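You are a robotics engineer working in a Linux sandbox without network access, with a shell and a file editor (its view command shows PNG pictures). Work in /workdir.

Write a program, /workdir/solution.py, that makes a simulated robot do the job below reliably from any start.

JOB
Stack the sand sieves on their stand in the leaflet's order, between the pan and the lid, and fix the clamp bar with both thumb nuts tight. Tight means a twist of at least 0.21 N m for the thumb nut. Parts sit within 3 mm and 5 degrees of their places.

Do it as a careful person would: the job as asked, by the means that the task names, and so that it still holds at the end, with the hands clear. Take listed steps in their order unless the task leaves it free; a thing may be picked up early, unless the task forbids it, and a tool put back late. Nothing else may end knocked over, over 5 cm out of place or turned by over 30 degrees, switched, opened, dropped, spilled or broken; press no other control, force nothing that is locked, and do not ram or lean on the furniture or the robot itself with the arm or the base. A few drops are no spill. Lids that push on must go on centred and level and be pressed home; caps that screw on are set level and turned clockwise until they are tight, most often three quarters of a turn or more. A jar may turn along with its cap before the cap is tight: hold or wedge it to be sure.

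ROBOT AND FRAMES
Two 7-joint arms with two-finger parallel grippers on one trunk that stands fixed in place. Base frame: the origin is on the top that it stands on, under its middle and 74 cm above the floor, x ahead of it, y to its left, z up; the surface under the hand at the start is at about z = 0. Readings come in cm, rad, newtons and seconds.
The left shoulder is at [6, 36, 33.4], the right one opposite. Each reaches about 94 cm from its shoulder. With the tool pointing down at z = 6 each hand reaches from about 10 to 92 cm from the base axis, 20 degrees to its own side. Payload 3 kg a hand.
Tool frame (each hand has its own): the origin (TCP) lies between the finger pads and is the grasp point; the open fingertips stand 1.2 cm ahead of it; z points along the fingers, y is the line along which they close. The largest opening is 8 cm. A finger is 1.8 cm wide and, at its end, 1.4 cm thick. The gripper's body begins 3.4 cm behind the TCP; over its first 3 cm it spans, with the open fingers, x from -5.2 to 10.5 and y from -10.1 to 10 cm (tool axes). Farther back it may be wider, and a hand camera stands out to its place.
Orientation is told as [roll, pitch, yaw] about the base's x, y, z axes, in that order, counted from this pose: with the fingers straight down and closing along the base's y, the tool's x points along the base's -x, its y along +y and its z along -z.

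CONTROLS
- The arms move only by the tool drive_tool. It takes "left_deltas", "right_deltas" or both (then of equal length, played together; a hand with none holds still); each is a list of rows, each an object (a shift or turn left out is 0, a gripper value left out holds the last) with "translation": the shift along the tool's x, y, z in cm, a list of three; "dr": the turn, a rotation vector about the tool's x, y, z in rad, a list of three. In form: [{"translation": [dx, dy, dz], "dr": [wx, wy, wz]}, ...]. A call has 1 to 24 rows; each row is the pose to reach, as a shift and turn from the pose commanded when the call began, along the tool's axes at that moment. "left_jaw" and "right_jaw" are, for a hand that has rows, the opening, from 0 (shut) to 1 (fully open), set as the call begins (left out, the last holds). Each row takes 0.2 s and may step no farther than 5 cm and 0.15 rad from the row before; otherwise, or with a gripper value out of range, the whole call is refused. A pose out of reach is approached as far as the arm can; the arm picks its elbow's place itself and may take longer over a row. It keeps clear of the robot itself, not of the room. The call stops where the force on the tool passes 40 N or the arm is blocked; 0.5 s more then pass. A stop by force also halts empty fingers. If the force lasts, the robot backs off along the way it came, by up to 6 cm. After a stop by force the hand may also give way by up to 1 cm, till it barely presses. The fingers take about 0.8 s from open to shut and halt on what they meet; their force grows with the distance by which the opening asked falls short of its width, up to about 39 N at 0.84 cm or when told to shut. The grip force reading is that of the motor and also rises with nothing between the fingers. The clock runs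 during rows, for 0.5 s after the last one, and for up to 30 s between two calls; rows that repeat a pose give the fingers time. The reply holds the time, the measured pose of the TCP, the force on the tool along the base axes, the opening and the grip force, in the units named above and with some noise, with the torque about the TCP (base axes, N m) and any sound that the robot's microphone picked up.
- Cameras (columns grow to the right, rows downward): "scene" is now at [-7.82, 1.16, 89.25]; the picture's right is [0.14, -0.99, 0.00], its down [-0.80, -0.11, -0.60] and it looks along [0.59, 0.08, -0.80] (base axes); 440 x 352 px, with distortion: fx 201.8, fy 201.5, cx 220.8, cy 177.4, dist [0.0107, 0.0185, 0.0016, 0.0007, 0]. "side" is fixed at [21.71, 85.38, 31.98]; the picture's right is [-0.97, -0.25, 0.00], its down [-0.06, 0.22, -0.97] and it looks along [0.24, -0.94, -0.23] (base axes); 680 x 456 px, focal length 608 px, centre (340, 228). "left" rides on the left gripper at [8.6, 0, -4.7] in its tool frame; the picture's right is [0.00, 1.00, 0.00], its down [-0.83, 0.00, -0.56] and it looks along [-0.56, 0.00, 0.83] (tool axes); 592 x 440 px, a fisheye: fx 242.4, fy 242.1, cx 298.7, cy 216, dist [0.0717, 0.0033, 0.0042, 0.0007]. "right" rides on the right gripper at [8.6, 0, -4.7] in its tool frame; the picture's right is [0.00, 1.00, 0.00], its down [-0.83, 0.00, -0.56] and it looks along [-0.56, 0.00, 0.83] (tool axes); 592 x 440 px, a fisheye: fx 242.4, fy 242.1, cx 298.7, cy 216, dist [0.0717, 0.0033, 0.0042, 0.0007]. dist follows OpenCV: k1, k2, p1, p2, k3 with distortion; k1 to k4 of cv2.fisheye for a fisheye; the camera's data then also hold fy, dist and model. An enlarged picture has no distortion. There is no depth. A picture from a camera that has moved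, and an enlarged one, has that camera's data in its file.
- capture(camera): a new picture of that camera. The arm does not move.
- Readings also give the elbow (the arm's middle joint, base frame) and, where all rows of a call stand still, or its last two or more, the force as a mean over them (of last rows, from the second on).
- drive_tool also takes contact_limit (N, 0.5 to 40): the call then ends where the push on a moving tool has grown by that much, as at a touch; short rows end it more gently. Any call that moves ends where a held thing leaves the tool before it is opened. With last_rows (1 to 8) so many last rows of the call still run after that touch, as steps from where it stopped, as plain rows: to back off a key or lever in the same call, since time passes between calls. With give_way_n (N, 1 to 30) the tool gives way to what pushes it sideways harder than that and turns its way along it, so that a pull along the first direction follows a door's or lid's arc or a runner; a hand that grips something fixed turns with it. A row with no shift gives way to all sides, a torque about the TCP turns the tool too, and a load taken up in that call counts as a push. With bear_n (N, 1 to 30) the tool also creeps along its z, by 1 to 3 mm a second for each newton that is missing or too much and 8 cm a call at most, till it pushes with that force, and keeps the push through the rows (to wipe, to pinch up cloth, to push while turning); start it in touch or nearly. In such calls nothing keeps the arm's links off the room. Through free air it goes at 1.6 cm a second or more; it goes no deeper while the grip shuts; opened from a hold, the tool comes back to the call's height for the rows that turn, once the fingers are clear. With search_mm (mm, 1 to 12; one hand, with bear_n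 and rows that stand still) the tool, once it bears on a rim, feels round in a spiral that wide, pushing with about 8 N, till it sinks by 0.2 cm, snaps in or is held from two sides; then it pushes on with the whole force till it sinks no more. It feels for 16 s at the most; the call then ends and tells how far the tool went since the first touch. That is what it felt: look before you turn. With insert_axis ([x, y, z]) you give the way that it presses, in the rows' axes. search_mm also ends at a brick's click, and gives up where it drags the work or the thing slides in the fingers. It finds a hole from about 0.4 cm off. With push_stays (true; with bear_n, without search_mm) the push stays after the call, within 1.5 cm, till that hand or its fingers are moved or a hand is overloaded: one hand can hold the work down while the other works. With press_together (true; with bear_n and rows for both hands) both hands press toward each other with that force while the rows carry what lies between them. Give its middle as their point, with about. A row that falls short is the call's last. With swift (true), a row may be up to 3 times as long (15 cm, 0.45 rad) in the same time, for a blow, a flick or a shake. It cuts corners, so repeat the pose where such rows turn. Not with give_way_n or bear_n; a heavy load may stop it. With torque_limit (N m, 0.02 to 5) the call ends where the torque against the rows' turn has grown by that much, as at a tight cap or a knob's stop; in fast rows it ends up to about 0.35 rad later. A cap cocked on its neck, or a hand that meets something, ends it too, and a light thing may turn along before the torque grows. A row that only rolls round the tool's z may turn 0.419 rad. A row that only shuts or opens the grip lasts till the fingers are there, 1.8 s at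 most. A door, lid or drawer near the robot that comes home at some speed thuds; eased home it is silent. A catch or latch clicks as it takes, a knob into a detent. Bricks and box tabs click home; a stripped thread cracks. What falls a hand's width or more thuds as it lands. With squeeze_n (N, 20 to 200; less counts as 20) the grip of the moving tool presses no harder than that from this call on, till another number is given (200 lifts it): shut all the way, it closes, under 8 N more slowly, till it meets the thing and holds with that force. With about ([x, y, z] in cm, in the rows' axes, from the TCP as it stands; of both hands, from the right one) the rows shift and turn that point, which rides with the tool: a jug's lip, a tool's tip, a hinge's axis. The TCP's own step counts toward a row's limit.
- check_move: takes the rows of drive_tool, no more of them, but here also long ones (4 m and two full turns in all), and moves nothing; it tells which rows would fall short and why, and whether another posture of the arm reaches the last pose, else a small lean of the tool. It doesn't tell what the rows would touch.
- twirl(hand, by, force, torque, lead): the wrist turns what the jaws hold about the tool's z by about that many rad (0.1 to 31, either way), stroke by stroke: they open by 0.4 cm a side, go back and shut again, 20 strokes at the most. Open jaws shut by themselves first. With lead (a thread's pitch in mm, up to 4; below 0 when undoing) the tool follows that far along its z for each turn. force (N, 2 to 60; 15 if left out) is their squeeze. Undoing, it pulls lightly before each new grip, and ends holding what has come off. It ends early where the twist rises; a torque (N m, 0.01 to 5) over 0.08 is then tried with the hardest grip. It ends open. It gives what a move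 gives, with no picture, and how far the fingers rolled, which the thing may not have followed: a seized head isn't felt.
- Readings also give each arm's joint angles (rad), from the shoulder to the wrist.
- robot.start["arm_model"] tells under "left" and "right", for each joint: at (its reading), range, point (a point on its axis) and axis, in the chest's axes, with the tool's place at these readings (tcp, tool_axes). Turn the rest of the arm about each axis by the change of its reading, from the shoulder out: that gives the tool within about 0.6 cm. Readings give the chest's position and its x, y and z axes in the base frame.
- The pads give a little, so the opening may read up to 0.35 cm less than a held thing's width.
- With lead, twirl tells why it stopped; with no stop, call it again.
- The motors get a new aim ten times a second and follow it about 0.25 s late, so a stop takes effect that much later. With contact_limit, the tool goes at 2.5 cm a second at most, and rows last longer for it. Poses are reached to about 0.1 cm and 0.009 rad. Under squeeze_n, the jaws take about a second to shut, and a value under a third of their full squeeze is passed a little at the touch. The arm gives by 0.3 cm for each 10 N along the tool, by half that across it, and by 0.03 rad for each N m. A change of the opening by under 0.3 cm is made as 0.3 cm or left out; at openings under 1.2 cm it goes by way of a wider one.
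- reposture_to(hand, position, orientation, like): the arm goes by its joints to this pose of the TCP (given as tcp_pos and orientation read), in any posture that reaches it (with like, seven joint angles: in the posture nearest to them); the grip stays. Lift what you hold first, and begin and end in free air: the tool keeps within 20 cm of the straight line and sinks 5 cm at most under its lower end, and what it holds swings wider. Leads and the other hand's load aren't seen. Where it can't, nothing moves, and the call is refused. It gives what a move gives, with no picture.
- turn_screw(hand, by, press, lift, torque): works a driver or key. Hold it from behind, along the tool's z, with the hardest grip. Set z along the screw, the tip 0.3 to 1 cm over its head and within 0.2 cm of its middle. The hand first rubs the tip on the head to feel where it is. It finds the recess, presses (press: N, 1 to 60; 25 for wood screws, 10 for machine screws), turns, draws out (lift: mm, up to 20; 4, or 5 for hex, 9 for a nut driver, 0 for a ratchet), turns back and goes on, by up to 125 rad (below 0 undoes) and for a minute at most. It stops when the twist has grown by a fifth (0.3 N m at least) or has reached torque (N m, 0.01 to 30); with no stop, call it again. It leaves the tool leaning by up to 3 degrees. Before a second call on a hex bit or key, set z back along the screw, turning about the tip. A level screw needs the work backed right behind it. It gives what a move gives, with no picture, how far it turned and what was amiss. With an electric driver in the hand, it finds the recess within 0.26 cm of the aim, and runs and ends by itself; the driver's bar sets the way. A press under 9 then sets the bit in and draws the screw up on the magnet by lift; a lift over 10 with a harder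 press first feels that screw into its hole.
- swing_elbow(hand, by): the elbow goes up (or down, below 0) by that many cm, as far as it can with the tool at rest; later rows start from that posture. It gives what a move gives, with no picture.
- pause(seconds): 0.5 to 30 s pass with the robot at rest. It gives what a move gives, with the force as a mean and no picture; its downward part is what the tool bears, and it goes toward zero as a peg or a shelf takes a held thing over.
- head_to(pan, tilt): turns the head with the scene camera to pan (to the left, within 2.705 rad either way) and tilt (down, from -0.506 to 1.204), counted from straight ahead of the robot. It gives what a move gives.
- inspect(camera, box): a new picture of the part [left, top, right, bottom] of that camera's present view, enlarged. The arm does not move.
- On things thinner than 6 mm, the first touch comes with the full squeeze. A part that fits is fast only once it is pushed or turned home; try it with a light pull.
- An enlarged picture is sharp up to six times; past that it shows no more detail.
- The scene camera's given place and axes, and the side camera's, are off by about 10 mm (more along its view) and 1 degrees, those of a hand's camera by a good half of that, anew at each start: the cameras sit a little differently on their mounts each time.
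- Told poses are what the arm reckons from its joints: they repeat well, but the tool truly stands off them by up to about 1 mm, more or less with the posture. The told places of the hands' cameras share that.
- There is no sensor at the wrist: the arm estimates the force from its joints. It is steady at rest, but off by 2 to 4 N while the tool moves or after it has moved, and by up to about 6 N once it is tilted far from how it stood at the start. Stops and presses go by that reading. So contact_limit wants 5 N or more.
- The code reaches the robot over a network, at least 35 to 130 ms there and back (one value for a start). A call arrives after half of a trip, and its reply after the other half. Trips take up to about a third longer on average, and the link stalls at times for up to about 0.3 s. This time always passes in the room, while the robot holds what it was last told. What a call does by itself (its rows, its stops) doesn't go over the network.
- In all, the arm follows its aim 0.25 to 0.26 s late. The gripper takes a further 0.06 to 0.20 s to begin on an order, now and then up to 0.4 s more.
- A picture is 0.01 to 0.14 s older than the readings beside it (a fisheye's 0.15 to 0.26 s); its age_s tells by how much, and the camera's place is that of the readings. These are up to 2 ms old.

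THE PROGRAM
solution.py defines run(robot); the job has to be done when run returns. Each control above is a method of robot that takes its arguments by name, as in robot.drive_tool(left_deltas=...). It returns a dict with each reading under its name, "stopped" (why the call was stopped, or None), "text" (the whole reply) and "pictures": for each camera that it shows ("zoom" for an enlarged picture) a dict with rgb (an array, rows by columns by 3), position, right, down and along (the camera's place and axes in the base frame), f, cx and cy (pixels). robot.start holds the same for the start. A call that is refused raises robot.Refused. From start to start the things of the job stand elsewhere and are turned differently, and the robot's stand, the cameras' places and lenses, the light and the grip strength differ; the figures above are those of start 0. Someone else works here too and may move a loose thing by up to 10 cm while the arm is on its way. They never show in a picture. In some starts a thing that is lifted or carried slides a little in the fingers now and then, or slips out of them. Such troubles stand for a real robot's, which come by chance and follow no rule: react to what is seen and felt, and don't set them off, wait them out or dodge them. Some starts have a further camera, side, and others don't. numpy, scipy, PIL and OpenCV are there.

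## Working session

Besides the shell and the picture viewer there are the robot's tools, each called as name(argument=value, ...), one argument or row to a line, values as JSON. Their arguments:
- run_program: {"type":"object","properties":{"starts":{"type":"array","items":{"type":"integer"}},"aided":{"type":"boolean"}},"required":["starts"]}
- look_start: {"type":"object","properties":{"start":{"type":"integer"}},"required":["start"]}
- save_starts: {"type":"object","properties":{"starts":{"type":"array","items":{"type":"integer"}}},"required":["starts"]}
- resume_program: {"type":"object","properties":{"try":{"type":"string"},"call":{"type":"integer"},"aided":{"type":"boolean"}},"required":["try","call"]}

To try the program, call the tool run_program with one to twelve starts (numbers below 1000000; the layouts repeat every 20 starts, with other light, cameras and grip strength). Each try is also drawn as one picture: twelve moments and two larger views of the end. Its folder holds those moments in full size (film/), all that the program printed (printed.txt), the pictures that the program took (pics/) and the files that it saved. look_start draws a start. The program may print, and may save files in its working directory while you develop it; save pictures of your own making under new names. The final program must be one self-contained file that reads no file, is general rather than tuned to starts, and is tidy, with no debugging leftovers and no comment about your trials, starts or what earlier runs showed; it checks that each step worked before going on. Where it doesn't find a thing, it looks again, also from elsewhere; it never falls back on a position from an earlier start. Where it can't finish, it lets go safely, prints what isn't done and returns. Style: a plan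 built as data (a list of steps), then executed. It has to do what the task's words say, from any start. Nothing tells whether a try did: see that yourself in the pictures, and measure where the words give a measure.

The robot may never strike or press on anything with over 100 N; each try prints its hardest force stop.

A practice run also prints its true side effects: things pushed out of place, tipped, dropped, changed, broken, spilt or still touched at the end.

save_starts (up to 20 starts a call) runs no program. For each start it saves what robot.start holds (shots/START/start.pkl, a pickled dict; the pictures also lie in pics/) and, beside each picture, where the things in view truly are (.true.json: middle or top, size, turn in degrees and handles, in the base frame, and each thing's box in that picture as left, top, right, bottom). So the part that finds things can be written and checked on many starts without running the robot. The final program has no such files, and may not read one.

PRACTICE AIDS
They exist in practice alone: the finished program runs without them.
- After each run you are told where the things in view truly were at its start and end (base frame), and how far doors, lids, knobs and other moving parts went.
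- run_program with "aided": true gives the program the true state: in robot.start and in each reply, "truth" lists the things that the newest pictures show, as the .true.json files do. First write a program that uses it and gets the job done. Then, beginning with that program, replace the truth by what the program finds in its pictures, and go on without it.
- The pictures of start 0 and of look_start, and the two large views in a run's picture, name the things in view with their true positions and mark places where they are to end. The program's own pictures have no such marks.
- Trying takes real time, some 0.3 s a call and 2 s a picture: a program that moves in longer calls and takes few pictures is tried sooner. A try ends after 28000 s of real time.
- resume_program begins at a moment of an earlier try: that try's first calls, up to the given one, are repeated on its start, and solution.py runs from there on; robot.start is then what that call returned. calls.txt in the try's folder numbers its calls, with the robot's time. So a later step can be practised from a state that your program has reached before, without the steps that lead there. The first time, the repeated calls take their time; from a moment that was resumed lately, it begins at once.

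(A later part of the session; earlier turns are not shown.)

```bash
cd /workdir; for s in 27 31; do echo "=== $s"; grep -nE 'PRINT|STEP|ENTER|SAY|stopped' runs/041_start$s/log.txt | cut -c1-260 | head -90; done
```

```text
=== 27
7:11 STEP blue sieve tight
29:53 ENTER grip blue sieve 0
37:64 ENTER put_back blue sieve 
38:65 SAY place there is no place to set the blue sieve down
39:65 ENTER put_back blue sieve 
40:66 SAY place there is no place to set the blue sieve down
41:66 ENTER put_back blue sieve 
42:66 SAY place there is no place to set the blue sieve down
43:66 ENTER put_back blue sieve 
44:67 SAY place there is no place to set the blue sieve down
45:67 ENTER put_back blue sieve 
46:67 SAY place there is no place to set the blue sieve down
47:67 ENTER put_back blue sieve 
52:90 39 drive_tool {'left_deltas': ([0.0, 0.0, 1.4], [0.0, 0.0, 0.0], 4), 'contact_limit': 7} -> t51.4 p[39.49, 7.6, 2.27] o[0.0, -0.004, -2.44] q[-0.47  0.8   0.97  2.43 -1.32  0.65 -0.85] F[1.7, 1.4, 0.9] T[-0.18, 0.04, 0.15] w5.42 g43.3 ["stopped in row 4 
56:93 PRINT   put_back blue sieve [([39.4, 7.6, 1.3], -167.0, 0)] 42
57:93 ENTER drag_out blue sieve 
64:112 PRINT   drag_out blue sieve [([36.2, 6.2, 1.3], -180.0, 0)] 48
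66:113 PRINT   TIGHT target [36.   6.7 -0. ] blue sieve [([36.2, 6.2, 1.3], -180.0, 0)] 49
103:292 ENTER grip blue sieve 0
105:296 87 drive_tool {'right_deltas': ([-0.0, 0.0, 8.26], [0.0, 0.0, 0.0], 3), 'contact_limit': 10} -> t158.6 p[36.26, 6.36, 3.33] o[0.002, -0.004, 2.656] q[ 0.19  0.66  0.68  2.23 -0.85  0.53 -1.12] F[0.4, 0.0, 1.1] T[-0.1, 0.22, 0.13] w7.28 g0.2 ["stopped i
106:296 PRINT Trouble in 'blue sieve': the hand met something on its way down to the blue sieve
155:490 ENTER grip blue sieve 0
163:504 PRINT RESULT blue sieve True
164:504 ENTER put_back blue sieve 
167:514 145 drive_tool {'right_deltas': ([0.01, 0.0, 1.4], [0.0, 0.0, 0.0], 4), 'contact_limit': 7} -> t287.6 p[38.51, 29.91, 3.19] o[0.0, -0.005, -2.081] q[ 0.92  1.01  0.26  1.32 -0.29  0.85 -2.95] F[0.0, -0.6, 0.1] T[-0.1, 0.08, -0.03] w5.42 g42.5 ["stopped
171:517 PRINT   put_back blue sieve [([38.5, 29.9, 2.2], -147.0, 0)] 148
175:522 STEP red sieve wheel
196:562 ENTER grip red sieve 0
209:591 183 drive_tool {'left_deltas': ([-10.0, 0.0, 0.07], [0.0, 0.0, 0.0], 4), 'contact_limit': 8} -> t341.0 p[33.66, 38.23, 6.95] o[0.128, 1.562, 0.386] q[-0.25  0.79  0.08  2.03  0.07  1.87  0.08] F[-0.2, 0.7, 2.7] T[-0.05, -0.49, 0.36] w5.42 g43.3 ["stopp
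213:596 PRINT   WHEEL red sieve [([32.8, 38.0, 3.7], 105.0, 90)] 186
232:750 ENTER drag_out red sieve 
235:796 207 drive_tool {'left_deltas': ([-2.92, 0.0, 6.25], [0.0, 0.0, 0.0], 7), 'contact_limit': 7} -> t424.9 p[33.69, 38.19, 7.84] o[0.0, 0.436, -0.002] q[ 0.4   0.04 -0.46  2.81 -0.01  0.73 -0.05] F[1.3, 1.4, 1.5] T[-0.21, -0.06, 0.17] w0.0 g33.5 ["stopped 
240:800 PRINT   drag_out red sieve [([29.1, 37.0, 2.2], 168.0, 0)] 211
263:957 ENTER grip red sieve 0
271:970 PRINT RESULT red sieve True
272:970 ENTER put_back red sieve 
278:991 244 drive_tool {'left_deltas': ([-0.01, 0.0, 6.4], [0.0, 0.0, 0.0], 3), 'contact_limit': 10} -> t522.9 p[38.54, 29.94, 5.11] o[0.002, 0.003, -2.421] q[-2.04 -0.24  2.46  2.84  0.93  0.19 -2.91] F[1.8, 1.1, 0.4] T[-0.12, 0.16, 0.0] w5.33 g42.4 ["stopped
282:996 PRINT   put_back red sieve [([38.5, 30.0, 4.2], 22.0, 0)] 247
285:1000 STEP thumb nut wheel
301:1029 ENTER grip thumb nut 0
314:1057 PRINT   WHEEL thumb nut [([37.2, -16.3, 1.7], -5.0, 0), ([37.4, -23.3, 1.7], -97.0, 0)] 276
334:1251 ENTER drag_out thumb nut 
337:1267 298 drive_tool {'right_deltas': ([1.57, -0.0, 7.39], [0.0, 0.0, 0.0], 8), 'contact_limit': 7} -> t651.3 p[37.71, -16.09, 3.93] o[0.0, -0.208, -2.882] q[ 0.33  0.28  0.2   2.65 -0.    0.42 -2.88] F[0.3, 0.7, 2.6] T[-0.06, -0.01, 0.11] w0.0 g30.6 ["stop
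339:1270 300 drive_tool {'right_deltas': ([-4.89, -0.03, 1.03], [0.0, 0.0, 0.0], 11), 'contact_limit': 15} -> t653.3 p[37.3, -16.2, 3.85] o[0.0, -0.204, -2.882] q[ 0.33  0.27  0.2   2.66 -0.    0.41 -2.87] F[-0.2, 0.5, 3.4] T[-0.05, -0.11, -0.04] w0.0 g0.0 ['s
342:1272 PRINT   drag_out thumb nut [([36.3, -16.3, 1.7], -3.0, 0), ([37.4, -23.3, 1.7], -97.0, 0)] 302
348:1280 ENTER grip thumb nut 0
356:1291 PRINT RESULT thumb nut True
357:1291 ENTER put_back thumb nut 
359:1303 316 drive_tool {'right_deltas': ([0.05, 0.0, 7.05], [0.0, 0.0, 0.0], 3), 'contact_limit': 10} -> t678.6 p[38.72, -14.22, 3.67] o[-0.004, -0.007, 3.142] q[ 0.46  0.29  0.09  2.71 -0.13  0.15 -2.46] F[1.2, 1.8, 0.4] T[-0.24, 0.23, -0.07] w2.73 g43.1 ['s
363:1306 PRINT   put_back thumb nut [([36.2, -16.4, 1.7], -6.0, 0), ([38.6, -14.3, 1.7], -76.0, 0)] 319
368:1316 STEP thumb nut tight
394:1487 ENTER grip thumb nut 0
402:1500 ENTER put_back thumb nut 
405:1517 358 drive_tool {'right_deltas': ([0.01, 0.0, 1.4], [0.0, 0.0, 0.0], 4), 'contact_limit': 7} -> t790.8 p[20.42, -1.8, 1.53] o[-0.002, -0.009, 0.702] q[ 0.35  0.47  0.57  2.63 -1.22  0.27  1.38] F[2.5, 0.1, -0.9] T[0.07, 0.37, 0.02] w2.82 g42.8 ['stops 
409:1520 PRINT   put_back thumb nut [([36.2, -16.4, 1.7], -6.0, 0), ([20.4, -1.9, 0.8], 124.0, 0)] 361
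410:1520 ENTER drag_out thumb nut 
411:1528 SAY push no hand can get at the thumb nut
413:1533 PRINT   TIGHT target [28.   0.6  0. ] thumb nut [([36.2, -16.4, 1.7], -6.0, 0), ([20.4, -1.9, 0.8], 124.0, 0)] 362
440:1697 ENTER grip thumb nut 0
448:1710 PRINT RESULT thumb nut True
449:1710 ENTER put_back thumb nut 
454:1728 400 drive_tool {'right_deltas': ([0.01, -0.0, 1.4], [0.0, 0.0, 0.0], 4), 'contact_limit': 7} -> t910.7 p[38.65, -14.24, 2.46] o[0.0, -0.007, 0.349] q[ 0.04  0.39  0.37  2.64 -0.83  0.19  0.86] F[-0.7, -0.5, 3.0] T[-0.04, -0.02, 0.0] w2.82 g43.6 ['stop
458:1732 PRINT   put_back thumb nut [([36.2, -16.4, 1.7], -6.0, 0), ([38.5, -14.3, 1.7], 104.0, 0)] 403
461:1734 PRINT done [('blue sieve', 'tight', True), ('red sieve', 'wheel', True), ('thumb nut', 'wheel', True), ('thumb nut', 'tight', True)]
=== 31
7:14 STEP red sieve tight
30:54 ENTER grip red sieve 0
38:66 ENTER put_back red sieve 
43:95 40 drive_tool {'left_deltas': ([0.0, -0.0, 1.4], [0.0, 0.0, 0.0], 4), 'contact_limit': 7} -> t58.3 p[22.73, 6.89, 2.18] o[0.003, 0.0, -2.796] q[ 0.7   0.31  0.13  2.79 -0.88  0.05 -1.08] F[0.0, 0.1, 0.9] T[0.09, 0.11, -0.11] w5.42 g39.7 ["stopped in row 
47:99 PRINT   put_back red sieve [([22.8, 6.9, 1.3], 172.0, 0)] 43
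48:99 ENTER drag_out red sieve 
60:143 PRINT   drag_out red sieve [([26.2, 6.3, 1.3], 170.0, 0)] 54
62:143 PRINT   TIGHT target [26.2  6.2  0. ] red sieve [([26.2, 6.3, 1.3], 170.0, 0)] 55
96:331 ENTER grip red sieve 0
104:343 PRINT RESULT red sieve True
105:343 ENTER put_back red sieve 
110:364 100 drive_tool {'left_deltas': ([0.0, -0.0, 1.4], [0.0, 0.0, 0.0], 4), 'contact_limit': 7} -> t204.5 p[36.53, 27.62, 3.15] o[0.0, 0.0, 1.286] q[-1.47 -0.59  2.11  2.77  1.51  0.5   0.52] F[-2.5, -0.7, 3.3] T[0.06, -0.22, 0.07] w5.42 g39.8 ["stopped in 
114:368 PRINT   put_back red sieve [([36.5, 27.7, 2.2], -78.0, 0)] 103
119:377 STEP yellow sieve wheel
139:410 ENTER grip yellow sieve 0
154:438 PRINT   WHEEL yellow sieve [([43.5, 29.7, 2.2], 115.0, 0)] 140
178:540 ENTER drag_out yellow sieve 
185:560 PRINT   drag_out yellow sieve [([47.5, 29.2, 2.2], 115.0, 0)] 169
213:710 ENTER grip yellow sieve 0
221:721 PRINT RESULT yellow sieve True
222:721 ENTER put_back yellow sieve 
225:736 206 drive_tool {'left_deltas': ([0.0, 0.0, 1.4], [0.0, 0.0, 0.0], 4), 'contact_limit': 7} -> t408.4 p[43.69, 34.12, 3.12] o[-0.002, 0.0, -1.576] q[-0.1   0.3   0.09  2.75 -0.26  0.11 -1.34] F[-1.1, -2.2, -0.5] T[0.26, -0.16, 0.05] w5.42 g39.9 ["stopped
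229:739 PRINT   put_back yellow sieve [([43.7, 34.1, 2.2], 118.0, 0)] 209
232:742 STEP thumb nut tight
247:771 ENTER grip thumb nut 0
255:781 ENTER put_back thumb nut 
260:802 237 drive_tool {'right_deltas': ([0.0, 0.0, 1.4], [0.0, 0.0, 0.0], 4), 'contact_limit': 7} -> t452.3 p[37.94, -12.33, 1.71] o[0.0, 0.0, 1.747] q[ 0.35  0.39  0.17  2.65 -0.52  0.13 -0.72] F[0.0, 0.4, 0.0] T[-0.23, 0.03, 0.05] w2.62 g39.8 ["stopped in r
264:805 PRINT   put_back thumb nut [([37.9, -12.3, 0.8], -11.0, 0), ([37.5, -30.4, 1.7], -81.0, 0)] 240
265:805 ENTER drag_out thumb nut 
266:815 SAY push no hand can get at the thumb nut
268:818 PRINT   TIGHT target [ 30.1 -10.4  -0. ] thumb nut [([37.9, -12.3, 0.8], -11.0, 0), ([37.5, -30.4, 1.7], -81.0, 0)] 241
293:973 ENTER grip thumb nut 0
301:985 PRINT RESULT thumb nut True
302:985 ENTER put_back thumb nut 
305:1005 275 drive_tool {'right_deltas': ([0.01, 0.0, 1.4], [0.0, 0.0, 0.0], 4), 'contact_limit': 7} -> t557.0 p[36.06, -21.58, 2.47] o[0.0, -0.009, 2.445] q[ 0.29  0.28  0.04  2.86 -0.4   0.01 -1.71] F[0.8, 0.5, 0.2] T[-0.03, 0.1, -0.04] w2.62 g40.1 ["stopped
309:1008 PRINT   put_back thumb nut [([36.1, -21.5, 1.7], 28.0, 0), ([37.5, -30.4, 1.7], -81.0, 0)] 278
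312:1011 STEP thumb nut tight
336:1188 ENTER grip thumb nut 0
344:1202 ENTER put_back thumb nut 
349:1234 315 drive_tool {'right_deltas': ([0.0, 0.0, 1.4], [0.0, 0.0, 0.0], 4), 'contact_limit': 7} -> t666.1 p[21.76, -9.15, 1.64] o[0.0, 0.0, 2.792] q[ 0.73  0.33  0.04  2.81 -1.15  0.01 -0.87] F[-0.3, 0.9, 0.8] T[-0.17, 0.03, -0.14] w2.76 g40.4 ["stopped in
353:1238 PRINT   put_back thumb nut [([21.8, -9.2, 0.8], -12.0, 0), ([37.5, -30.4, 1.7], -81.0, 0)] 318
354:1238 ENTER drag_out thumb nut 
355:1243 SAY push no hand can get at the thumb nut
357:1247 PRINT   TIGHT target [ 29.7 -10.3  -0. ] thumb nut [([21.8, -9.2, 0.8], -12.0, 0), ([37.5, -30.4, 1.7], -81.0, 0)] 319
365:1272 326 reposture_to {'hand': 'right', 'position': [20.89, -56.16, 37.55], 'orientation': [-0.42, 0.52, 0.09], 'like': [-0.82, -1.05, 0.3, 2.84, -0.41, 1.4, -0.79]} -> t702.4 p[-7.4, -55.1, 54.88] o[-1.234, 0.892, -1.351] q[-1.47 -1.2   0.2   2.78 -1.16  
366:1272 PRINT Trouble in 'thumb nut': the right arm stopped at [ -7.4 -55.1  54.9]: stopped (right hand): the force on the tool passed its limit at 40 N (the readings are from after the stop); the commanded pose is now the measured one
369:1278 329 reposture_to {'hand': 'right', 'position': [14.0, -53.35, 50.64], 'orientation': [-0.61, 0.66, -0.3], 'like': [-0.49, -1.03, 0.12, 2.55, -0.68, 2.04, -0.56]} -> t708.9 p[-5.79, -55.57, 54.31] o[-1.15, 0.852, -1.222] q[-1.37 -1.2   0.18  2.77 -1.12
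370:1278 PRINT Trouble in 'thumb nut': the right arm stopped at [ -5.8 -55.6  54.3]: stopped (right hand): the force on the tool passed its limit at 40 N (the readings are from after the stop); the commanded pose is now the measured one
373:1286 332 reposture_to {'hand': 'right', 'position': [21.07, -33.77, 51.23], 'orientation': [-0.11, 0.47, 0.43], 'like': [0.13, -0.94, 0.13, 2.34, -0.13, 2.17, -0.32]} -> t715.4 p[-2.11, -56.31, 53.25] o[-1.014, 0.75, -1.014] q[-1.2  -1.2   0.17  2.73 -1.01
374:1286 PRINT Trouble in 'thumb nut': the right arm stopped at [ -2.1 -56.3  53.2]: stopped (right hand): the force on the tool passed its limit at 40 N (the readings are from after the stop); the commanded pose is now the measured one
375:1286 PRINT RESULT thumb nut False
379:1295 PRINT done [('red sieve', 'tight', True), ('yellow sieve', 'wheel', True), ('thumb nut', 'tight', True), ('thumb nut', 'tight', False)]
```

```bash
cd /workdir; for s in 29; do echo "=== $s"; grep -nE 'PRINT|STEP|ENTER|SAY' runs/041_start$s/log.txt | cut -c1-260 | head -90; done; cat dev/logger.py
```

```text
=== 29
5:5 STEP blue sieve tight
31:55 ENTER grip blue sieve 0
39:65 ENTER put_back blue sieve 
40:66 SAY place there is no place to set the blue sieve down
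41:66 ENTER put_back blue sieve 
50:90 PRINT   put_back blue sieve [([48.9, -6.2, 1.3], -53.0, 0)] 44
51:90 ENTER drag_out blue sieve 
52:96 SAY push no hand can get at the blue sieve
54:101 PRINT   TIGHT target [45.4 -6.4 -0. ] blue sieve [([48.9, -6.2, 1.3], -53.0, 0)] 45
113:450 ENTER grip blue sieve 0
121:461 PRINT RESULT blue sieve True
122:461 ENTER put_back blue sieve 
131:486 PRINT   put_back blue sieve [([41.6, 11.1, 2.2], -5.0, 0)] 118
134:488 STEP red sieve wheel
161:539 ENTER grip red sieve 0
174:563 PRINT   WHEEL red sieve [([31.6, 19.5, 2.2], -38.0, 0)] 158
197:730 ENTER drag_out red sieve 
206:763 PRINT   drag_out red sieve [([27.8, 18.9, 2.2], -50.0, 0)] 188
240:933 ENTER grip red sieve 0
248:943 PRINT RESULT red sieve True
249:943 ENTER put_back red sieve 
259:962 PRINT   put_back red sieve [([41.7, 11.1, 4.2], 157.0, 0)] 235
262:965 STEP pan wheel
280:998 ENTER grip pan 0
288:1008 PRINT setup failed the right hand stopped at [ 26.5 -35.7   6.3]: stopped in row 2 (right hand): the held thing left the tool; the commanded pose is now the measured one
289:1008 ENTER put_back pan 
302:1033 PRINT   put_back pan [([28.4, -35.8, 7.1], -65.0, 0)] 273
405:1824 ENTER drag_out pan 
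406:1848 PRINT Trouble in 'pan': no hand can get at the pan
1096:5951 PRINT Trouble in 'pan': no hand got over the pan
import time, pickle, json
np.set_printoptions(precision=2,suppress=True,linewidth=220)
T0=time.time()
LOG=open('log.txt','w')
_print=print
def log(*a): _print('%.0f'%(time.time()-T0),*a,file=LOG,flush=True)
def say(*a): print('%.0f'%(time.time()-T0),*a); log('SAY',*a)
class Logged:
    def __init__(s,r): s.r=r; s.start=r.start; s.Refused=r.Refused; s.n=0; s.last=None
    def __getattr__(s,name):
        f=getattr(s.r,name)
        def call(**k):
            s.n+=1
            short={a:(np.round(v[-1].get('translation',[0]),2).tolist(),np.round(v[-1].get('dr',[0]),3).tolist(),len(v)) if a.endswith('deltas') else np.round(v,2).tolist() if isinstance(v,(list,float)) else v for a,v in k.items()}
            try: rep=f(**k)
            except s.Refused as e:
                s.n-=1; log(s.n,name,short,'REFUSED',e); raise
            side=k.get('hand') or ('left' if 'left_deltas' in k else 'right' if 'right_deltas' in k else None)
            odd=[l for l in rep['text'].split('\n') if not l.startswith(('left_','right_','chest','head','time','left joints','right joints'))]
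            s.last=rep
            if 'truth' in rep: s.truth=rep['truth']
            extra=''
            if side and side+'_tcp_pos' in rep: extra='t%.1f p%s o%s q%s F%s T%s w%s g%s'%(rep['time'],rep[side+'_tcp_pos'],rep[side+'_orientation'],np.array(rep[side+'_joint angles']),rep[side+'_force'],rep[side+'_ft_torque'],rep[side+'_opening'],rep[side+'_grip_force'])
            log(s.n,name,short,'->',extra,odd if name not in('inspect','capture') else '')
            return rep
        return call
def truth_of(j,name):
    t=getattr(j.robot,'truth',None) or j.robot.start.get('truth') or []
    t=t['things'] if isinstance(t,dict) else t
    return [(x['centre'],x['yaw'],x.get('tilt')) for x in t if name in x['name']]
def snap(j,tag):
    d=dict(room=(j.room.floor,j.room.stand,j.room.leaflet),wanted=[k.name for k in j.wanted],sides=j.stud_sides,homes=[(p.kind.name,p.pose) for p in j.homes],handled=[k.name for k in j.handled],
           loose=[(p.kind.name,p.pose,p.label_seen) for p in j.loose],stack=[k.name for k in j.stack],
           arms=[(a.mount,a.aim,a.parked,a.way_out,a.held and (a.held.kind.name,a.held.pose,a.held.label_seen,a.held.in_hand)) for a in j.arms],
           start={k:v for k,v in j.robot.start.items() if k!='truth'},call=j.robot.n)
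    d['start']['pictures']={k:dict(v,rgb=np.zeros_like(v['rgb'])) for k,v in d['start']['pictures'].items() if k in('left','right')}
    import gzip; pickle.dump(d,gzip.open(f'snap_{tag}.pkl.gz','wb')); log('SNAP',tag,'call',j.robot.n)
def restore(robot,path,call=None):
    import gzip; d=pickle.load(gzip.open(path)); now=robot.start; r=Logged(robot); r.start=d['start']; r.n=(call or d["call"])+1; j=Job(r)
    K={k.name:k for k in j.wanted}
    j.room.floor,j.room.stand,j.room.leaflet=d['room']; j.wanted=[K[n] for n in d['wanted']]; j.stud_sides=d['sides']; j.homes=[Part(K[n],p) for n,p in d.get('homes',[])]; j.handled={K[n] for n in d.get('handled',[])}
    j.loose=[Part(K[n],*a) for n,*a in d['loose']]; j.stack=[K[n] for n in d['stack']]
    rep=robot.pause(seconds=0.5)
    for a,(m,aim,pk,wo,h) in zip(j.arms,d['arms']):
        a.read(rep); a.mount,a.aim,a.parked,a.way_out=m,aim,pk,wo; a.held=h and Part(K[h[0]],h[1],h[2],False,h[3])
    return j
def print(*a):
    log('PRINT',*a); _print('%.0f'%(time.time()-T0),*a)
def say(*a): log('SAY',*a)
def go(j,first=0,last=99):
    for n,step in list(enumerate(PLAN))[first:last]:
        log('STEP',n,step.goal)
        if not carry_out(j,step):
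            j.give_up(); print('Not done from',n,step.goal); return
        snap(j,str(n+1))
    print('done', j.robot.n)
```

```bash
cd /workdir; sed -n 350,380p runs/041_start31/log.txt | cut -c1-520; ls runs/041_start31 runs/041_start31/film; sed -n 100,112p runs/041_start27/log.txt | cut -c1-620
```

```text
1236 316 drive_tool {'right_deltas': ([0, 0, 0], [0], 4), 'right_jaw': 0.51} -> t667.9 p[21.77, -9.14, 1.64] o[0.0, 0.0, 2.792] q[ 0.73  0.33  0.04  2.81 -1.15  0.01 -0.87] F[-0.3, 1.5, 0.3] T[-0.25, 0.01, -0.08] w4.09 g0.0 []
1237 317 drive_tool {'right_deltas': ([-0.05, -0.02, -8.86], [-0.0, -0.001, -0.001], 3)} -> t669.8 p[21.72, -9.09, 10.53] o[0.0, -0.002, 2.792] q[ 0.25 -0.2   0.95  2.98  0.54  0.33 -2.12] F[1.2, 0.5, -1.0] T[-0.12, 0.1, -0.11] w4.09 g0.0 []
1238 318 capture {'camera': 'scene'} ->  
1238 PRINT   put_back thumb nut [([21.8, -9.2, 0.8], -12.0, 0), ([37.5, -30.4, 1.7], -81.0, 0)] 318
1238 ENTER drag_out thumb nut 
1243 SAY push no hand can get at the thumb nut
1247 319 capture {'camera': 'scene'} ->  
1247 PRINT   TIGHT target [ 29.7 -10.3  -0. ] thumb nut [([21.8, -9.2, 0.8], -12.0, 0), ([37.5, -30.4, 1.7], -81.0, 0)] 319
1252 320 reposture_to {'hand': 'right', 'position': [37.68, -8.93, 44.34], 'orientation': [-0.83, 0.16, 2.17], 'like': [0.26, -0.92, 0.53, 2.82, 0.48, 0.36, -1.84]} -> t678.4 p[37.61, -8.93, 44.44] o[-0.831, 0.161, 2.175] q[ 0.25 -0.93  0.54  2.81  0.52  0.37 -1.87] F[-0.4, -0.3, 2.4] T[-0.09, 0.22, -0.04] w4.09 g0.2 []
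1252 320 reposture_to {'hand': 'right', 'position': [19.86, -27.41, 78.25], 'orientation': [-1.74, -0.28, 2.07], 'like': [0.28, -1.63, 0.1, 2.65, 0.43, 0.4, -1.56]} REFUSED it found no way there; nothing moved
1257 321 reposture_to {'hand': 'right', 'position': [32.71, -15.75, 63.98], 'orientation': [-1.28, -0.03, 2.02], 'like': [0.26, -1.28, 0.32, 2.73, 0.47, 0.39, -1.71]} -> t683.8 p[32.81, -15.76, 63.82] o[-1.291, -0.03, 2.019] q[ 0.21 -0.91  0.2   2.18 -2.85 -0.57  1.48] F[-0.1, -0.3, 5.0] T[-0.26, 0.73, 0.1] w4.09 g0.1 []
1262 322 reposture_to {'hand': 'right', 'position': [20.82, -13.6, 83.52], 'orientation': [-2.01, -0.11, 2.07], 'like': [0.25, -1.27, 0.15, 2.42, -1.21, -0.09, -0.04]} -> t690.5 p[20.74, -13.64, 83.5] o[-2.005, -0.112, 2.07] q[ 0.62 -0.99  0.51  2.24  1.57 -0.58 -2.79] F[-2.6, -0.6, 5.9] T[-0.47, 0.88, 0.04] w4.09 g0.0 []
1268 323 reposture_to {'hand': 'right', 'position': [19.86, -27.41, 78.25], 'orientation': [-1.74, -0.28, 2.07], 'like': [0.28, -1.63, 0.1, 2.65, 0.43, 0.4, -1.56]} -> t697.6 p[19.89, -27.41, 78.28] o[-1.735, -0.272, 2.068] q[-2.86 -1.45  0.04  2.66 -2.81  2.6  -1.02] F[-0.2, -0.4, 5.1] T[-0.41, 0.6, 0.09] w4.09 g0.0 []
1270 324 reposture_to {'hand': 'right', 'position': [-7.45, -29.08, 74.23], 'orientation': [-1.94, 0.43, -3.05], 'like': [-2.18, -1.31, 0.12, 2.72, -2.01, 2.2, -0.94]} -> t699.5 p[-7.47, -29.11, 74.2] o[-1.941, 0.433, -3.054] q[-2.2  -1.31  0.13  2.72 -2.    2.19 -0.94] F[-1.6, 0.6, 3.3] T[-0.67, 0.06, -0.15] w4.09 g0.1 []
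1271 325 reposture_to {'hand': 'right', 'position': [-8.03, -54.65, 55.69], 'orientation': [-1.31, 0.93, -1.46], 'like': [-1.5, -1.18, 0.21, 2.78, -1.21, 1.8, -0.87]} -> t701.4 p[-7.99, -54.68, 55.67] o[-1.314, 0.926, -1.454] q[-1.5  -1.18  0.21  2.78 -1.21  1.8  -0.87] F[-1.1, 3.0, -0.2] T[-0.22, 0.13, -0.07] w4.09 g0.0 []
1272 326 reposture_to {'hand': 'right', 'position': [20.89, -56.16, 37.55], 'orientation': [-0.42, 0.52, 0.09], 'like': [-0.82, -1.05, 0.3, 2.84, -0.41, 1.4, -0.79]} -> t702.4 p[-7.4, -55.1, 54.88] o[-1.234, 0.892, -1.351] q[-1.47 -1.2   0.2   2.78 -1.16  1.78 -0.85] F[-1.4, 4.5, -1.0] T[-0.5, 0.1, -0.08] w4.09 g0.1 ['stops so far: 1, the hardest at 40 N', 'stopped (right hand): the force on the tool passed its limit at 40 N (the readings are from after the stop); the commanded pose is now the measured one']
1272 PRINT Trouble in 'thumb nut': the right arm stopped at [ -7.4 -55.1  54.9]: stopped (right hand): the force on the tool passed its limit at 40 N (the readings are from after the stop); the commanded pose is now the measured one
1273 327 pause {'seconds': 1.0} ->  ['stops so far: 1, the hardest at 40 N']
1274 328 pause {'seconds': 1.0} ->  ['stops so far: 1, the hardest at 40 N']
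1278 329 reposture_to {'hand': 'right', 'position': [14.0, -53.35, 50.64], 'orientation': [-0.61, 0.66, -0.3], 'like': [-0.49, -1.03, 0.12, 2.55, -0.68, 2.04, -0.56]} -> t708.9 p[-5.79, -55.57, 54.31] o[-1.15, 0.852, -1.222] q[-1.37 -1.2   0.18  2.77 -1.12  1.81 -0.83] F[-0.7, 5.1, -0.6] T[-0.52, 0.19, 0.11] w4.09 g0.1 ['stops so far: 2, the hardest at 40 N', 'stopped (right hand): the force on the tool passed its limit at 40 N (the readings are from after the stop); the commanded pose is now the measured one']
1278 PRINT Trouble in 'thumb nut': the right arm stopped at [ -5.8 -55.6  54.3]: stopped (right hand): the force on the tool passed its limit at 40 N (the readings are from after the stop); the commanded pose is now the measured one
1280 330 pause {'seconds': 1.0} ->  ['stops so far: 2, the hardest at 40 N']
1281 331 pause {'seconds': 1.0} ->  ['stops so far: 2, the hardest at 40 N']
1286 332 reposture_to {'hand': 'right', 'position': [21.07, -33.77, 51.23], 'orientation': [-0.11, 0.47, 0.43], 'like': [0.13, -0.94, 0.13, 2.34, -0.13, 2.17, -0.32]} -> t715.4 p[-2.11, -56.31, 53.25] o[-1.014, 0.75, -1.014] q[-1.2  -1.2   0.17  2.73 -1.01  1.85 -0.75] F[-1.8, 3.5, -2.3] T[-0.45, 0.07, -0.03] w4.09 g0.1 ['stops so far: 3, the hardest at 40 N', 'stopped (right hand): the force on the tool passed its limit at 40 N (the readings are from after the stop); the commanded pose is now the measured one']
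1286 PRINT Trouble in 'thumb nut': the right arm stopped at [ -2.1 -56.3  53.2]: stopped (right hand): the force on the tool passed its limit at 40 N (the readings are from after the stop); the commanded pose is now the measured one
1286 PRINT RESULT thumb nut False
1293 333 reposture_to {'hand': 'right', 'position': [19.48, -43.79, 61.04], 'orientation': [-0.42, 0.49, 0.07], 'like': [0.11, -0.88, 0.04, 2.11, -0.52, 2.36, -0.33]} -> t720.2 p[19.45, -43.75, 61.01] o[-0.417, 0.491, 0.064] q[ 0.12 -0.88  0.04  2.11 -0.52  2.36 -0.33] F[0.3, 1.6, -1.1] T[-0.25, 0.04, -0.17] w4.09 g0.1 ['stops so far: 3, the hardest at 40 N']
1294 334 reposture_to {'hand': 'right', 'position': [22.62, -35.8, 57.59], 'orientation': [0.0, 0.1, -0.06], 'like': [-0.01, -1.02, 0.0, 2.21, 0.01, 2.05, 0.06]} -> t721.7 p[22.64, -35.8, 57.55] o[-0.002, 0.098, -0.068] q[-0.02 -1.02  0.01  2.21  0.01  2.05  0.06] F[0.0, 0.1, -0.8] T[-0.06, -0.05, 0.04] w4.09 g0.1 ['stops so far: 3, the hardest at 40 N']
1295 335 reposture_to {'hand': 'right', 'position': [36.0, -46.0, 50.0], 'orientation': [0.0, 0.0, -0.0], 'like': [-0.14, -0.76, -0.12, 2.31, -0.08, 1.58, -0.23]} -> t723.2 p[36.0, -46.05, 50.0] o[0.003, 0.003, -0.004] q[-0.14 -0.75 -0.12  2.31 -0.08  1.59 -0.23] F[0.7, 1.1, -0.6] T[-0.14, 0.1, -0.12] w4.09 g0.1 ['stops so far: 3, the hardest at 40 N']
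1295 PRINT done [('red sieve', 'tight', True), ('yellow sieve', 'wheel', True), ('thumb nut', 'tight', True), ('thumb nut', 'tight', False)]
runs/041_start31:
calls.txt
film
film.png
log.txt
pics
printed.txt
solution.py

runs/041_start31/film:
00_0s.png
01_26s.png
02_61s.png
03_92s.png
04_108s.png
05_175s.png
06_233s.png
07_314s.png
08_407s.png
09_459s.png
10_670s.png
11_723s.png
289 83 pause {'seconds': 0.5} ->  []
291 84 inspect {'camera': 'right', 'box': [231, 154, 359, 265]} ->  
292 85 check_move {'right_deltas': ([0.01, -0.02, 8.26], [0.0, 0.0, 0.0], 3)} ->  ['every row is in reach']
292 ENTER grip blue sieve 0
292 86 drive_tool {'right_deltas': ([0.01, -0.02, 0.0], [0.0, 0.0, 0.0], 1)} -> t154.7 p[36.27, 6.32, 10.49] o[-0.002, -0.003, 2.648] q[ 0.03  0.5   0.87  2.29 -0.68  0.62 -1.23] F[0.4, -0.1, -0.3] T[-0.08, 0.08, 0.01] w7.28 g0.3 []
296 87 drive_tool {'right_deltas': ([-0.0, 0.0, 8.26], [0.0, 0.0, 0.0], 3), 'contact_limit': 10} -> t158.6 p[36.26, 6.36, 3.33] o[0.002, -0.004, 2.656] q[ 0.19  0.66  0.68  2.23 -0.85  0.53 -1.12] F[0.4, 0.0, 1.1] T[-0.1, 0.22, 0.13] w7.28 g0.2 ["stopped in row 3 (right hand): the force on the tool changed by as much as was asked; the commanded pose now lies on the row's line, as far along as the tool got"]
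296 PRINT Trouble in 'blue sieve': the hand met something on its way down to the blue sieve
298 88 pause {'seconds': 1.0} ->  []
300 89 pause {'seconds': 1.0} ->  []
301 90 drive_tool {'right_deltas': ([0.04, 0.04, -7.17], [0.002, 0.004, 0.003], 3)} -> t163.9 p[36.31, 6.36, 10.56] o[-0.002, 0.003, 2.651] q[ 0.05  0.5   0.86  2.29 -0.67  0.62 -1.23] F[-1.1, -0.7, -0.2] T[0.07, 0.1, -0.14] w7.28 g0.1 []
308 91 reposture_to {'hand': 'right', 'position': [44.45, 2.51, 24.99], 'orientation': [-0.01, 0.17, 1.78], 'like': [0.06, 0.18, 0.79, 2.11, -0.32, 1.02, -0.75]} -> t167.9 p[44.48, 2.54, 25.0] o[-0.009, 0.168, 1.78] q[ 0.07  0.18  0.78  2.1  -0.32  1.03 -0.75] F[-1.7, -0.4, -0.4] T[0.02, 0.01, 0.1] w7.28 g0.1 []
310 92 reposture_to {'hand': 'right', 'position': [30.85, 9.5, 28.09], 'orientation': [0.22, 0.15, 0.88], 'like': [0.32, 0.04, 0.69, 2.15, 0.24, 1.08, 0.02]} -> t169.8 p[30.83, 9.48, 28.11] o[0.22, 0.145, 0.873] q[0.26 0.04 0.74 2.15 0.24 1.08 0.02] F[-0.2, -0.9, 1.0] T[0.09, -0.1, -0.06] w7.28 g0.1 []
312 93 reposture_to {'hand': 'right', 'position': [24.18, 9.57, 30.0], 'orientation': [-0.0, 0.0, 0.25], 'like': [0.37, -0.19, 0.8, 2.31, 0.17, 0.97, 0.81]} -> t171.8 p[24.17, 9.6, 29.98] o[0.0, 0.002, 0.248] q[ 0.38 -0.19  0.79  2.31  0.16  0.97  0.82] F[0.1, 0.3, -1.6] T[-0.04, 0.1, 0.04] w7.28 g0.0 []
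```

```bash
cd /workdir; sed -n 280,305p runs/041_start29/log.txt | cut -c1-420; sed -n 400,440p runs/041_start29/log.txt | cut -c1-300; cat runs/041_start29/printed.txt | tail -20
```

```text
998 ENTER grip pan 0
999 255 drive_tool {'right_deltas': ([-0.02, 0.05, 0.0], [0.0, 0.0, -0.0], 1)} -> t481.1 p[26.48, -35.69, 6.3] o[0.002, -0.003, -2.094] q[-0.66  0.2   0.98  2.89  2.23 -0.22  0.16] F[2.0, 0.0, 0.7] T[-0.04, 0.29, -0.08] w7.33 g0.0 []
1001 256 drive_tool {'right_deltas': ([0.0, 0.0, 3.13], [0.0, 0.0, 0.0], 2), 'contact_limit': 10} -> t482.9 p[26.46, -35.65, 3.2] o[-0.003, -0.002, -2.096] q[ 0.22  0.24  0.14  2.88  2.19 -0.04  0.26] F[1.9, 0.9, 0.3] T[-0.06, 0.29, 0.13] w7.33 g0.1 []
1002 257 pause {'seconds': 0.5} ->  []
1003 258 inspect {'camera': 'right', 'box': [192, 262, 382, 378]} ->  
1004 259 drive_tool {'right_deltas': ([0.0, 0.02, 0.08], [0.0, 0.0, 0.0], 1), 'contact_limit': 10} -> t484.8 p[26.52, -35.66, 3.08] o[-0.003, -0.002, -2.096] q[ 0.23  0.25  0.13  2.88  2.2  -0.04  0.25] F[1.0, 1.9, 0.5] T[-0.06, 0.16, 0.14] w7.33 g0.1 []
1006 260 drive_tool {'right_deltas': ([0, 0, 0], [0], 5), 'right_jaw': 0.0} -> t486.6 p[26.5, -35.66, 3.08] o[0.0, 0.002, -2.096] q[ 0.27  0.25  0.09  2.88  2.22 -0.03  0.23] F[1.7, -1.0, 0.9] T[0.18, 0.21, 0.23] w5.42 g40.9 []
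1008 261 drive_tool {'right_deltas': ([-0.0, -0.02, -3.22], [0.0, 0.0, 0.0], 2)} -> t488.3 p[26.52, -35.68, 6.31] o[-0.001, -0.002, -2.092] q[-0.55  0.2   0.83  2.85  2.39 -0.21 -0.04] F[2.5, 0.7, -0.1] T[-0.1, 0.28, -0.09] w0.28 g0.1 ['stopped in row 2 (right hand): the held thing left the tool; the commanded pose is now the measured one']
1008 PRINT setup failed the right hand stopped at [ 26.5 -35.7   6.3]: stopped in row 2 (right hand): the held thing left the tool; the commanded pose is now the measured one
1008 ENTER put_back pan 
1009 262 drive_tool {'right_deltas': ([-0.01, -0.02, 0.01], [-0.001, 0.002, 0.002], 1)} -> t489.0 p[26.52, -35.67, 6.32] o[-0.001, -0.002, -2.092] q[-0.55  0.2   0.83  2.85  2.39 -0.21 -0.04] F[2.4, 0.7, -0.1] T[-0.1, 0.25, -0.09] w0.0 g31.8 []
1009 263 drive_tool {'right_deltas': ([1.08, 1.71, -1.4], [0.0, 0.0, 0.0], 1)} -> t489.7 p[28.54, -35.6, 7.7] o[-0.001, -0.004, -2.092] q[-0.73  0.22  0.96  2.78  2.48 -0.3  -0.2 ] F[0.6, 0.1, 0.1] T[-0.03, 0.15, 0.0] w0.0 g31.5 []
1018 264 reposture_to {'hand': 'right', 'position': [29.58, -33.7, 12.44], 'orientation': [0.13, -0.08, -2.16], 'like': [-0.67, 0.03, 1.04, 2.74, 2.7, -0.42, -0.21]} -> t494.3 p[29.58, -33.68, 12.47] o[0.125, -0.084, -2.157] q[-0.72  0.03  1.1   2.74  2.7  -0.42 -0.2 ] F[2.5, -0.2, 1.6] T[0.03, 0.2, -0.22] w0.0 g31.9 []
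1018 265 reposture_to {'hand': 'right', 'position': [32.46, -36.47, 12.92], 'orientation': [0.25, -0.1, -1.88], 'like': [-0.8, -0.08, 1.14, 2.78, 2.57, -0.29, -0.39]} -> t495.3 p[32.38, -36.47, 12.82] o[0.246, -0.096, -1.882] q[-0.73 -0.07  1.07  2.79  2.55 -0.29 -0.37] F[0.7, 0.7, 0.5] T[-0.08, 0.08, -0.08] w0.0 g31.5 []
1019 266 reposture_to {'hand': 'right', 'position': [28.51, -35.65, 7.7], 'orientation': [0.0, -0.0, -2.09], 'like': [-0.74, 0.22, 0.97, 2.78, 2.47, -0.3, -0.19]} -> t496.5 p[28.48, -35.63, 7.68] o[0.002, 0.003, -2.093] q[-0.76  0.22  0.99  2.79  2.46 -0.29 -0.18] F[2.7, -0.4, 2.4] T[0.1, 0.3, -0.06] w0.0 g31.5 []
1020 267 drive_tool {'right_deltas': ([-1.01, -1.69, 1.4], [0.0, 0.0, 0.0], 1)} -> t497.2 p[26.52, -35.67, 6.25] o[0.002, 0.005, -2.093] q[-0.57  0.19  0.85  2.86  2.36 -0.2  -0.  ] F[1.1, -0.3, 0.4] T[0.1, 0.13, 0.06] w0.0 g31.9 []
1021 268 drive_tool {'right_deltas': ([0.0, 0.0, 2.22], [0.0, 0.0, 0.0], 1), 'contact_limit': 10} -> t498.9 p[26.54, -35.66, 4.11] o[0.002, -0.005, -2.094] q[ 0.02  0.21  0.33  2.89  2.19 -0.09  0.25] F[1.6, 1.0, 1.2] T[-0.02, 0.24, 0.1] w0.0 g31.6 []
1022 269 drive_tool {'right_deltas': ([0.0, 0.0, 1.4], [0.0, 0.0, 0.0], 4), 'contact_limit': 7} -> t500.2 p[26.55, -35.67, 2.66] o[0.002, -0.005, -2.093] q[ 0.28  0.27  0.06  2.85  2.29 -0.03  0.14] F[1.3, 0.3, 1.6] T[-0.04, 0.11, 0.01] w0.0 g31.6 []
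1029 270 drive_tool {'right_deltas': ([0, 0, 0], [0], 4), 'right_jaw': 0.84} -> t506.3 p[26.51, -35.69, 2.74] o[0.0, -0.004, -2.096] q[ 0.27  0.27  0.07  2.86  2.28 -0.03  0.16] F[1.9, 1.8, 7.2] T[-0.14, 0.2, 0.01] w2.2 g0.1 []
1031 271 drive_tool {'right_deltas': ([-0.01, 0.0, -3.62], [0.0, 0.0, 0.0], 2)} -> t507.8 p[26.5, -35.7, 6.33] o[-0.003, -0.002, -2.096] q[-0.79  0.23  1.11  2.92  2.12 -0.24  0.28] F[0.5, 0.3, 0.6] T[-0.02, 0.14, -0.11] w2.23 g0.1 []
1033 272 drive_tool {'right_deltas': ([1.01, 1.69, -1.4], [0.0, 0.0, 0.0], 1)} -> t509.3 p[28.48, -35.67, 7.7] o[0.002, -0.002, -2.094] q[-0.96  0.29  1.24  2.84  2.21 -0.34  0.13] F[1.5, -1.0, 1.1] T[0.17, 0.17, -0.04] w2.23 g0.1 []
1033 273 capture {'camera': 'scene'} ->  
1033 PRINT   put_back pan [([28.4, -35.8, 7.1], -65.0, 0)] 273
1035 274 drive_tool {'right_deltas': ([-0.01, 0.0, -4.1], [0.0, 0.0, 0.0], 2)} -> t510.4 p[28.45, -35.69, 11.84] o[0.002, -0.003, -2.098] q[-1.44  0.3   1.68  2.8   2.43 -0.48 -0.14] F[0.4, 0.1, 0.8] T[-0.01, 0.01, -0.02] w2.25 g0.1 []
1036 275 reposture_to {'hand': 'right', 'position': [55.34, -35.52, 25.63], 'orientation': [0.59, -0.07, -0.8], 'like': [-0.81, -0.23, 0.79, 2.56, 1.18, 0.55, -0.2]} -> t512.8 p[55.27, -35.5, 25.63] o[0.593, -0.068, -0.8] q[-0.76 -0.22  0.74  2.56  1.17  0.55 -0.19] F[0.1, 1.8, 0.4] T[0.02, 0.02, -0.01] w2.25 g0.0 []
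1039 276 reposture_to {'hand': 'right', 'position': [36.0, -46.0, 50.0], 'orientation': [0.0, 0.0, -0.0], 'like': [-0.18, -0.75, -0.09, 2.31, -0.06, 1.58, -0.25]} -> t515.7 p[35.98, -46.02, 50.03] o[-0.004, 0.0, -0.002] q[-0.18 -0.76 -0.09  2.31 -0.07  1.58 -0.24] F[2.4, 0.1, 1.0] T[0.11, 0.35, -0.03] w2.25 g0.1 []
1809 371 inspect {'camera': 'left', 'box': [423, 51, 493, 130]} ->  
1810 372 inspect {'camera': 'left', 'box': [263, 212, 327, 264]} ->  
1816 373 reposture_to {'hand': 'left', 'position': [57.13, 4.1, 24.0], 'orientation': [0.0, 0.0, -0.0], 'like': [0.33, 0.27, 0.25, 1.97, -0.08, 0.91, 0.61]} -> t868.2 p[57.16, 4.07, 24.0] o[0.002, 0.0, -0.002] q[ 0.32  0.27  0.25  1.97 -0.09  0.92  0.61] F[-1.0, -0.3, -1.8] T[-0.43, -0.33, -0.04] w6
1816 374 pause {'seconds': 0.5} ->  []
1818 375 inspect {'camera': 'left', 'box': [255, 178, 334, 247]} ->  
1824 ENTER drag_out pan 
1848 PRINT Trouble in 'pan': no hand can get at the pan
1869 376 pause {'seconds': 1.0} ->  []
1870 377 pause {'seconds': 1.0} ->  []
1873 378 reposture_to {'hand': 'left', 'position': [34.8, -9.79, 30.0], 'orientation': [0.0, 0.0, 0.05], 'like': [-0.69, -0.12, 1.67, 2.14, 0.14, 1.0, 0.95]} -> t905.4 p[34.79, -9.79, 30.0] o[-0.005, 0.0, 0.047] q[-0.66 -0.15  1.63  2.14  0.18  1.    0.93] F[-1.0, 0.9, -0.8] T[-0.37, -0.33, -0.01] w
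1874 379 pause {'seconds': 0.5} ->  []
1876 380 capture {'camera': 'left'} ->  
1878 381 inspect {'camera': 'left', 'box': [241, 84, 368, 206]} ->  
1880 382 inspect {'camera': 'left', 'box': [269, 120, 342, 190]} ->  
1882 383 inspect {'camera': 'left', 'box': [265, 115, 345, 192]} ->  
1889 384 reposture_to {'hand': 'left', 'position': [46.35, -9.82, 24.0], 'orientation': [0.0, 0.0, 3.14], 'like': [0.32, 0.33, 0.57, 1.94, -0.22, 0.93, -2.15]} -> t913.9 p[46.39, -9.78, 23.99] o[0.0, 0.0, 3.14] q[ 0.31  0.33  0.58  1.94 -0.22  0.94 -2.15] F[-1.7, -0.1, -0.7] T[-0.08, -0.21, 0.12] w6
1891 385 pause {'seconds': 0.5} ->  []
1892 386 inspect {'camera': 'left', 'box': [261, 191, 348, 264]} ->  
1910 387 reposture_to {'hand': 'left', 'position': [36.0, 35.0, 50.0], 'orientation': [0.0, 0.0, -0.0], 'like': [0.03, -0.8, 0.0, 2.34, 0.0, 1.6, 0.03]} -> t927.0 p[36.01, 35.0, 50.02] o[0.002, 0.002, 0.007] q[ 0.03 -0.8   0.01  2.34  0.    1.6   0.04] F[-1.2, 0.4, -1.0] T[-0.11, -0.23, 0.08] w6.72 
1913 388 reposture_to {'hand': 'right', 'position': [37.0, -28.0, 28.0], 'orientation': [0.0, 0.0, 0.0], 'like': [-0.16, -0.73, 0.42, 2.83, 0.32, 1.02, -0.01]} -> t929.5 p[37.0, -28.02, 27.96] o[0.0, 0.002, -0.002] q[-0.13 -0.72  0.4   2.83  0.3   1.02  0.01] F[2.0, 0.4, 1.1] T[-0.03, 0.17, -0.02] w
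1914 389 pause {'seconds': 0.5} ->  []
1915 390 capture {'camera': 'right'} ->  
1916 391 inspect {'camera': 'right', 'box': [253, 124, 321, 189]} ->  
1918 392 inspect {'camera': 'right', 'box': [202, 0, 281, 63]} ->  
1919 393 inspect {'camera': 'right', 'box': [273, 114, 342, 181]} ->  
1920 394 inspect {'camera': 'right', 'box': [120, 77, 181, 143]} ->  
1927 395 inspect {'camera': 'right', 'box': [181, 167, 310, 208]} ->  
1930 396 inspect {'camera': 'right', 'box': [224, 92, 272, 140]} ->  
1931 397 inspect {'camera': 'right', 'box': [179, 120, 222, 165]} ->  
1975 398 inspect {'camera': 'right', 'box': [236, 118, 315, 194]} ->  
1976 399 inspect {'camera': 'right', 'box': [402, 195, 460, 249]} ->  
1977 400 inspect {'camera': 'right', 'box': [196, 241, 252, 285]} ->  
1978 401 inspect {'camera': 'right', 'box': [382, 82, 455, 160]} ->  
1980 402 inspect {'camera': 'right', 'box': [365, 208, 425, 260]} ->  
1981 403 inspect {'camera': 'right', 'box': [408, 138, 472, 204]} ->  
1997 404 reposture_to {'hand': 'right', 'position': [41.79, -30.33, 25.28], 'orientation': [0.05, 0.12, -0.37], 'like': [0.5, -0.45, -0.4, 2.71, -0.08, 0.93, 0.58]} -> t967.1 p[41.8, -30.31, 25.28] o[0.052, 0.117, -0.374] q[ 0.49 -0.45 -0.38  2.71 -0.07  0.93  0.57] F[1.1, 0.3, 1.2] T[-0.03, 0.19, 0
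2001 405 reposture_to {'hand': 'right', 'position': [53.85, -33.95, 30.81], 'orientation': [-0.12, 0.61, -1.69], 'like': [1.1, -0.28, -1.21, 2.29, 0.4, 1.1, 1.37]} -> t969.6 p[53.85, -33.95, 30.75] o[-0.127, 0.607, -1.697] q[ 1.05 -0.23 -1.16  2.29  0.44  1.12  1.34] F[0.1, 0.8, 0.5] T[0.02, -0.03, 
2003 406 reposture_to {'hand': 'right', 'position': [57.79, -39.2, 24.0], 'orientation': [0.0, 0.0, -2.36], 'like': [1.4, 0.45, -1.51, 2.26, 0.56, 0.94, 1.89]} -> t971.9 p[57.78, -39.22, 23.97] o[-0.002, 0.003, -2.36] q[ 1.4   0.45 -1.51  2.25  0.57  0.94  1.89] F[1.0, 0.0, 1.3] T[0.06, 0.03, -0.04]
2005 407 pause {'seconds': 0.5} ->  []
2006 408 inspect {'camera': 'right', 'box': [254, 112, 345, 199]} ->  
2034 409 reposture_to {'hand': 'right', 'position': [47.26, -36.2, 25.65], 'orientation': [-0.05, 0.43, -0.43], 'like': [1.22, -0.19, -1.25, 2.3, -0.05, 1.32, 0.46]} -> t988.8 p[47.25, -36.18, 25.59] o[-0.054, 0.43, -0.429] q[ 1.17 -0.17 -1.2   2.3  -0.03  1.32  0.44] F[1.3, -1.5, 1.3] T[0.01, 0.19,
out of time
```

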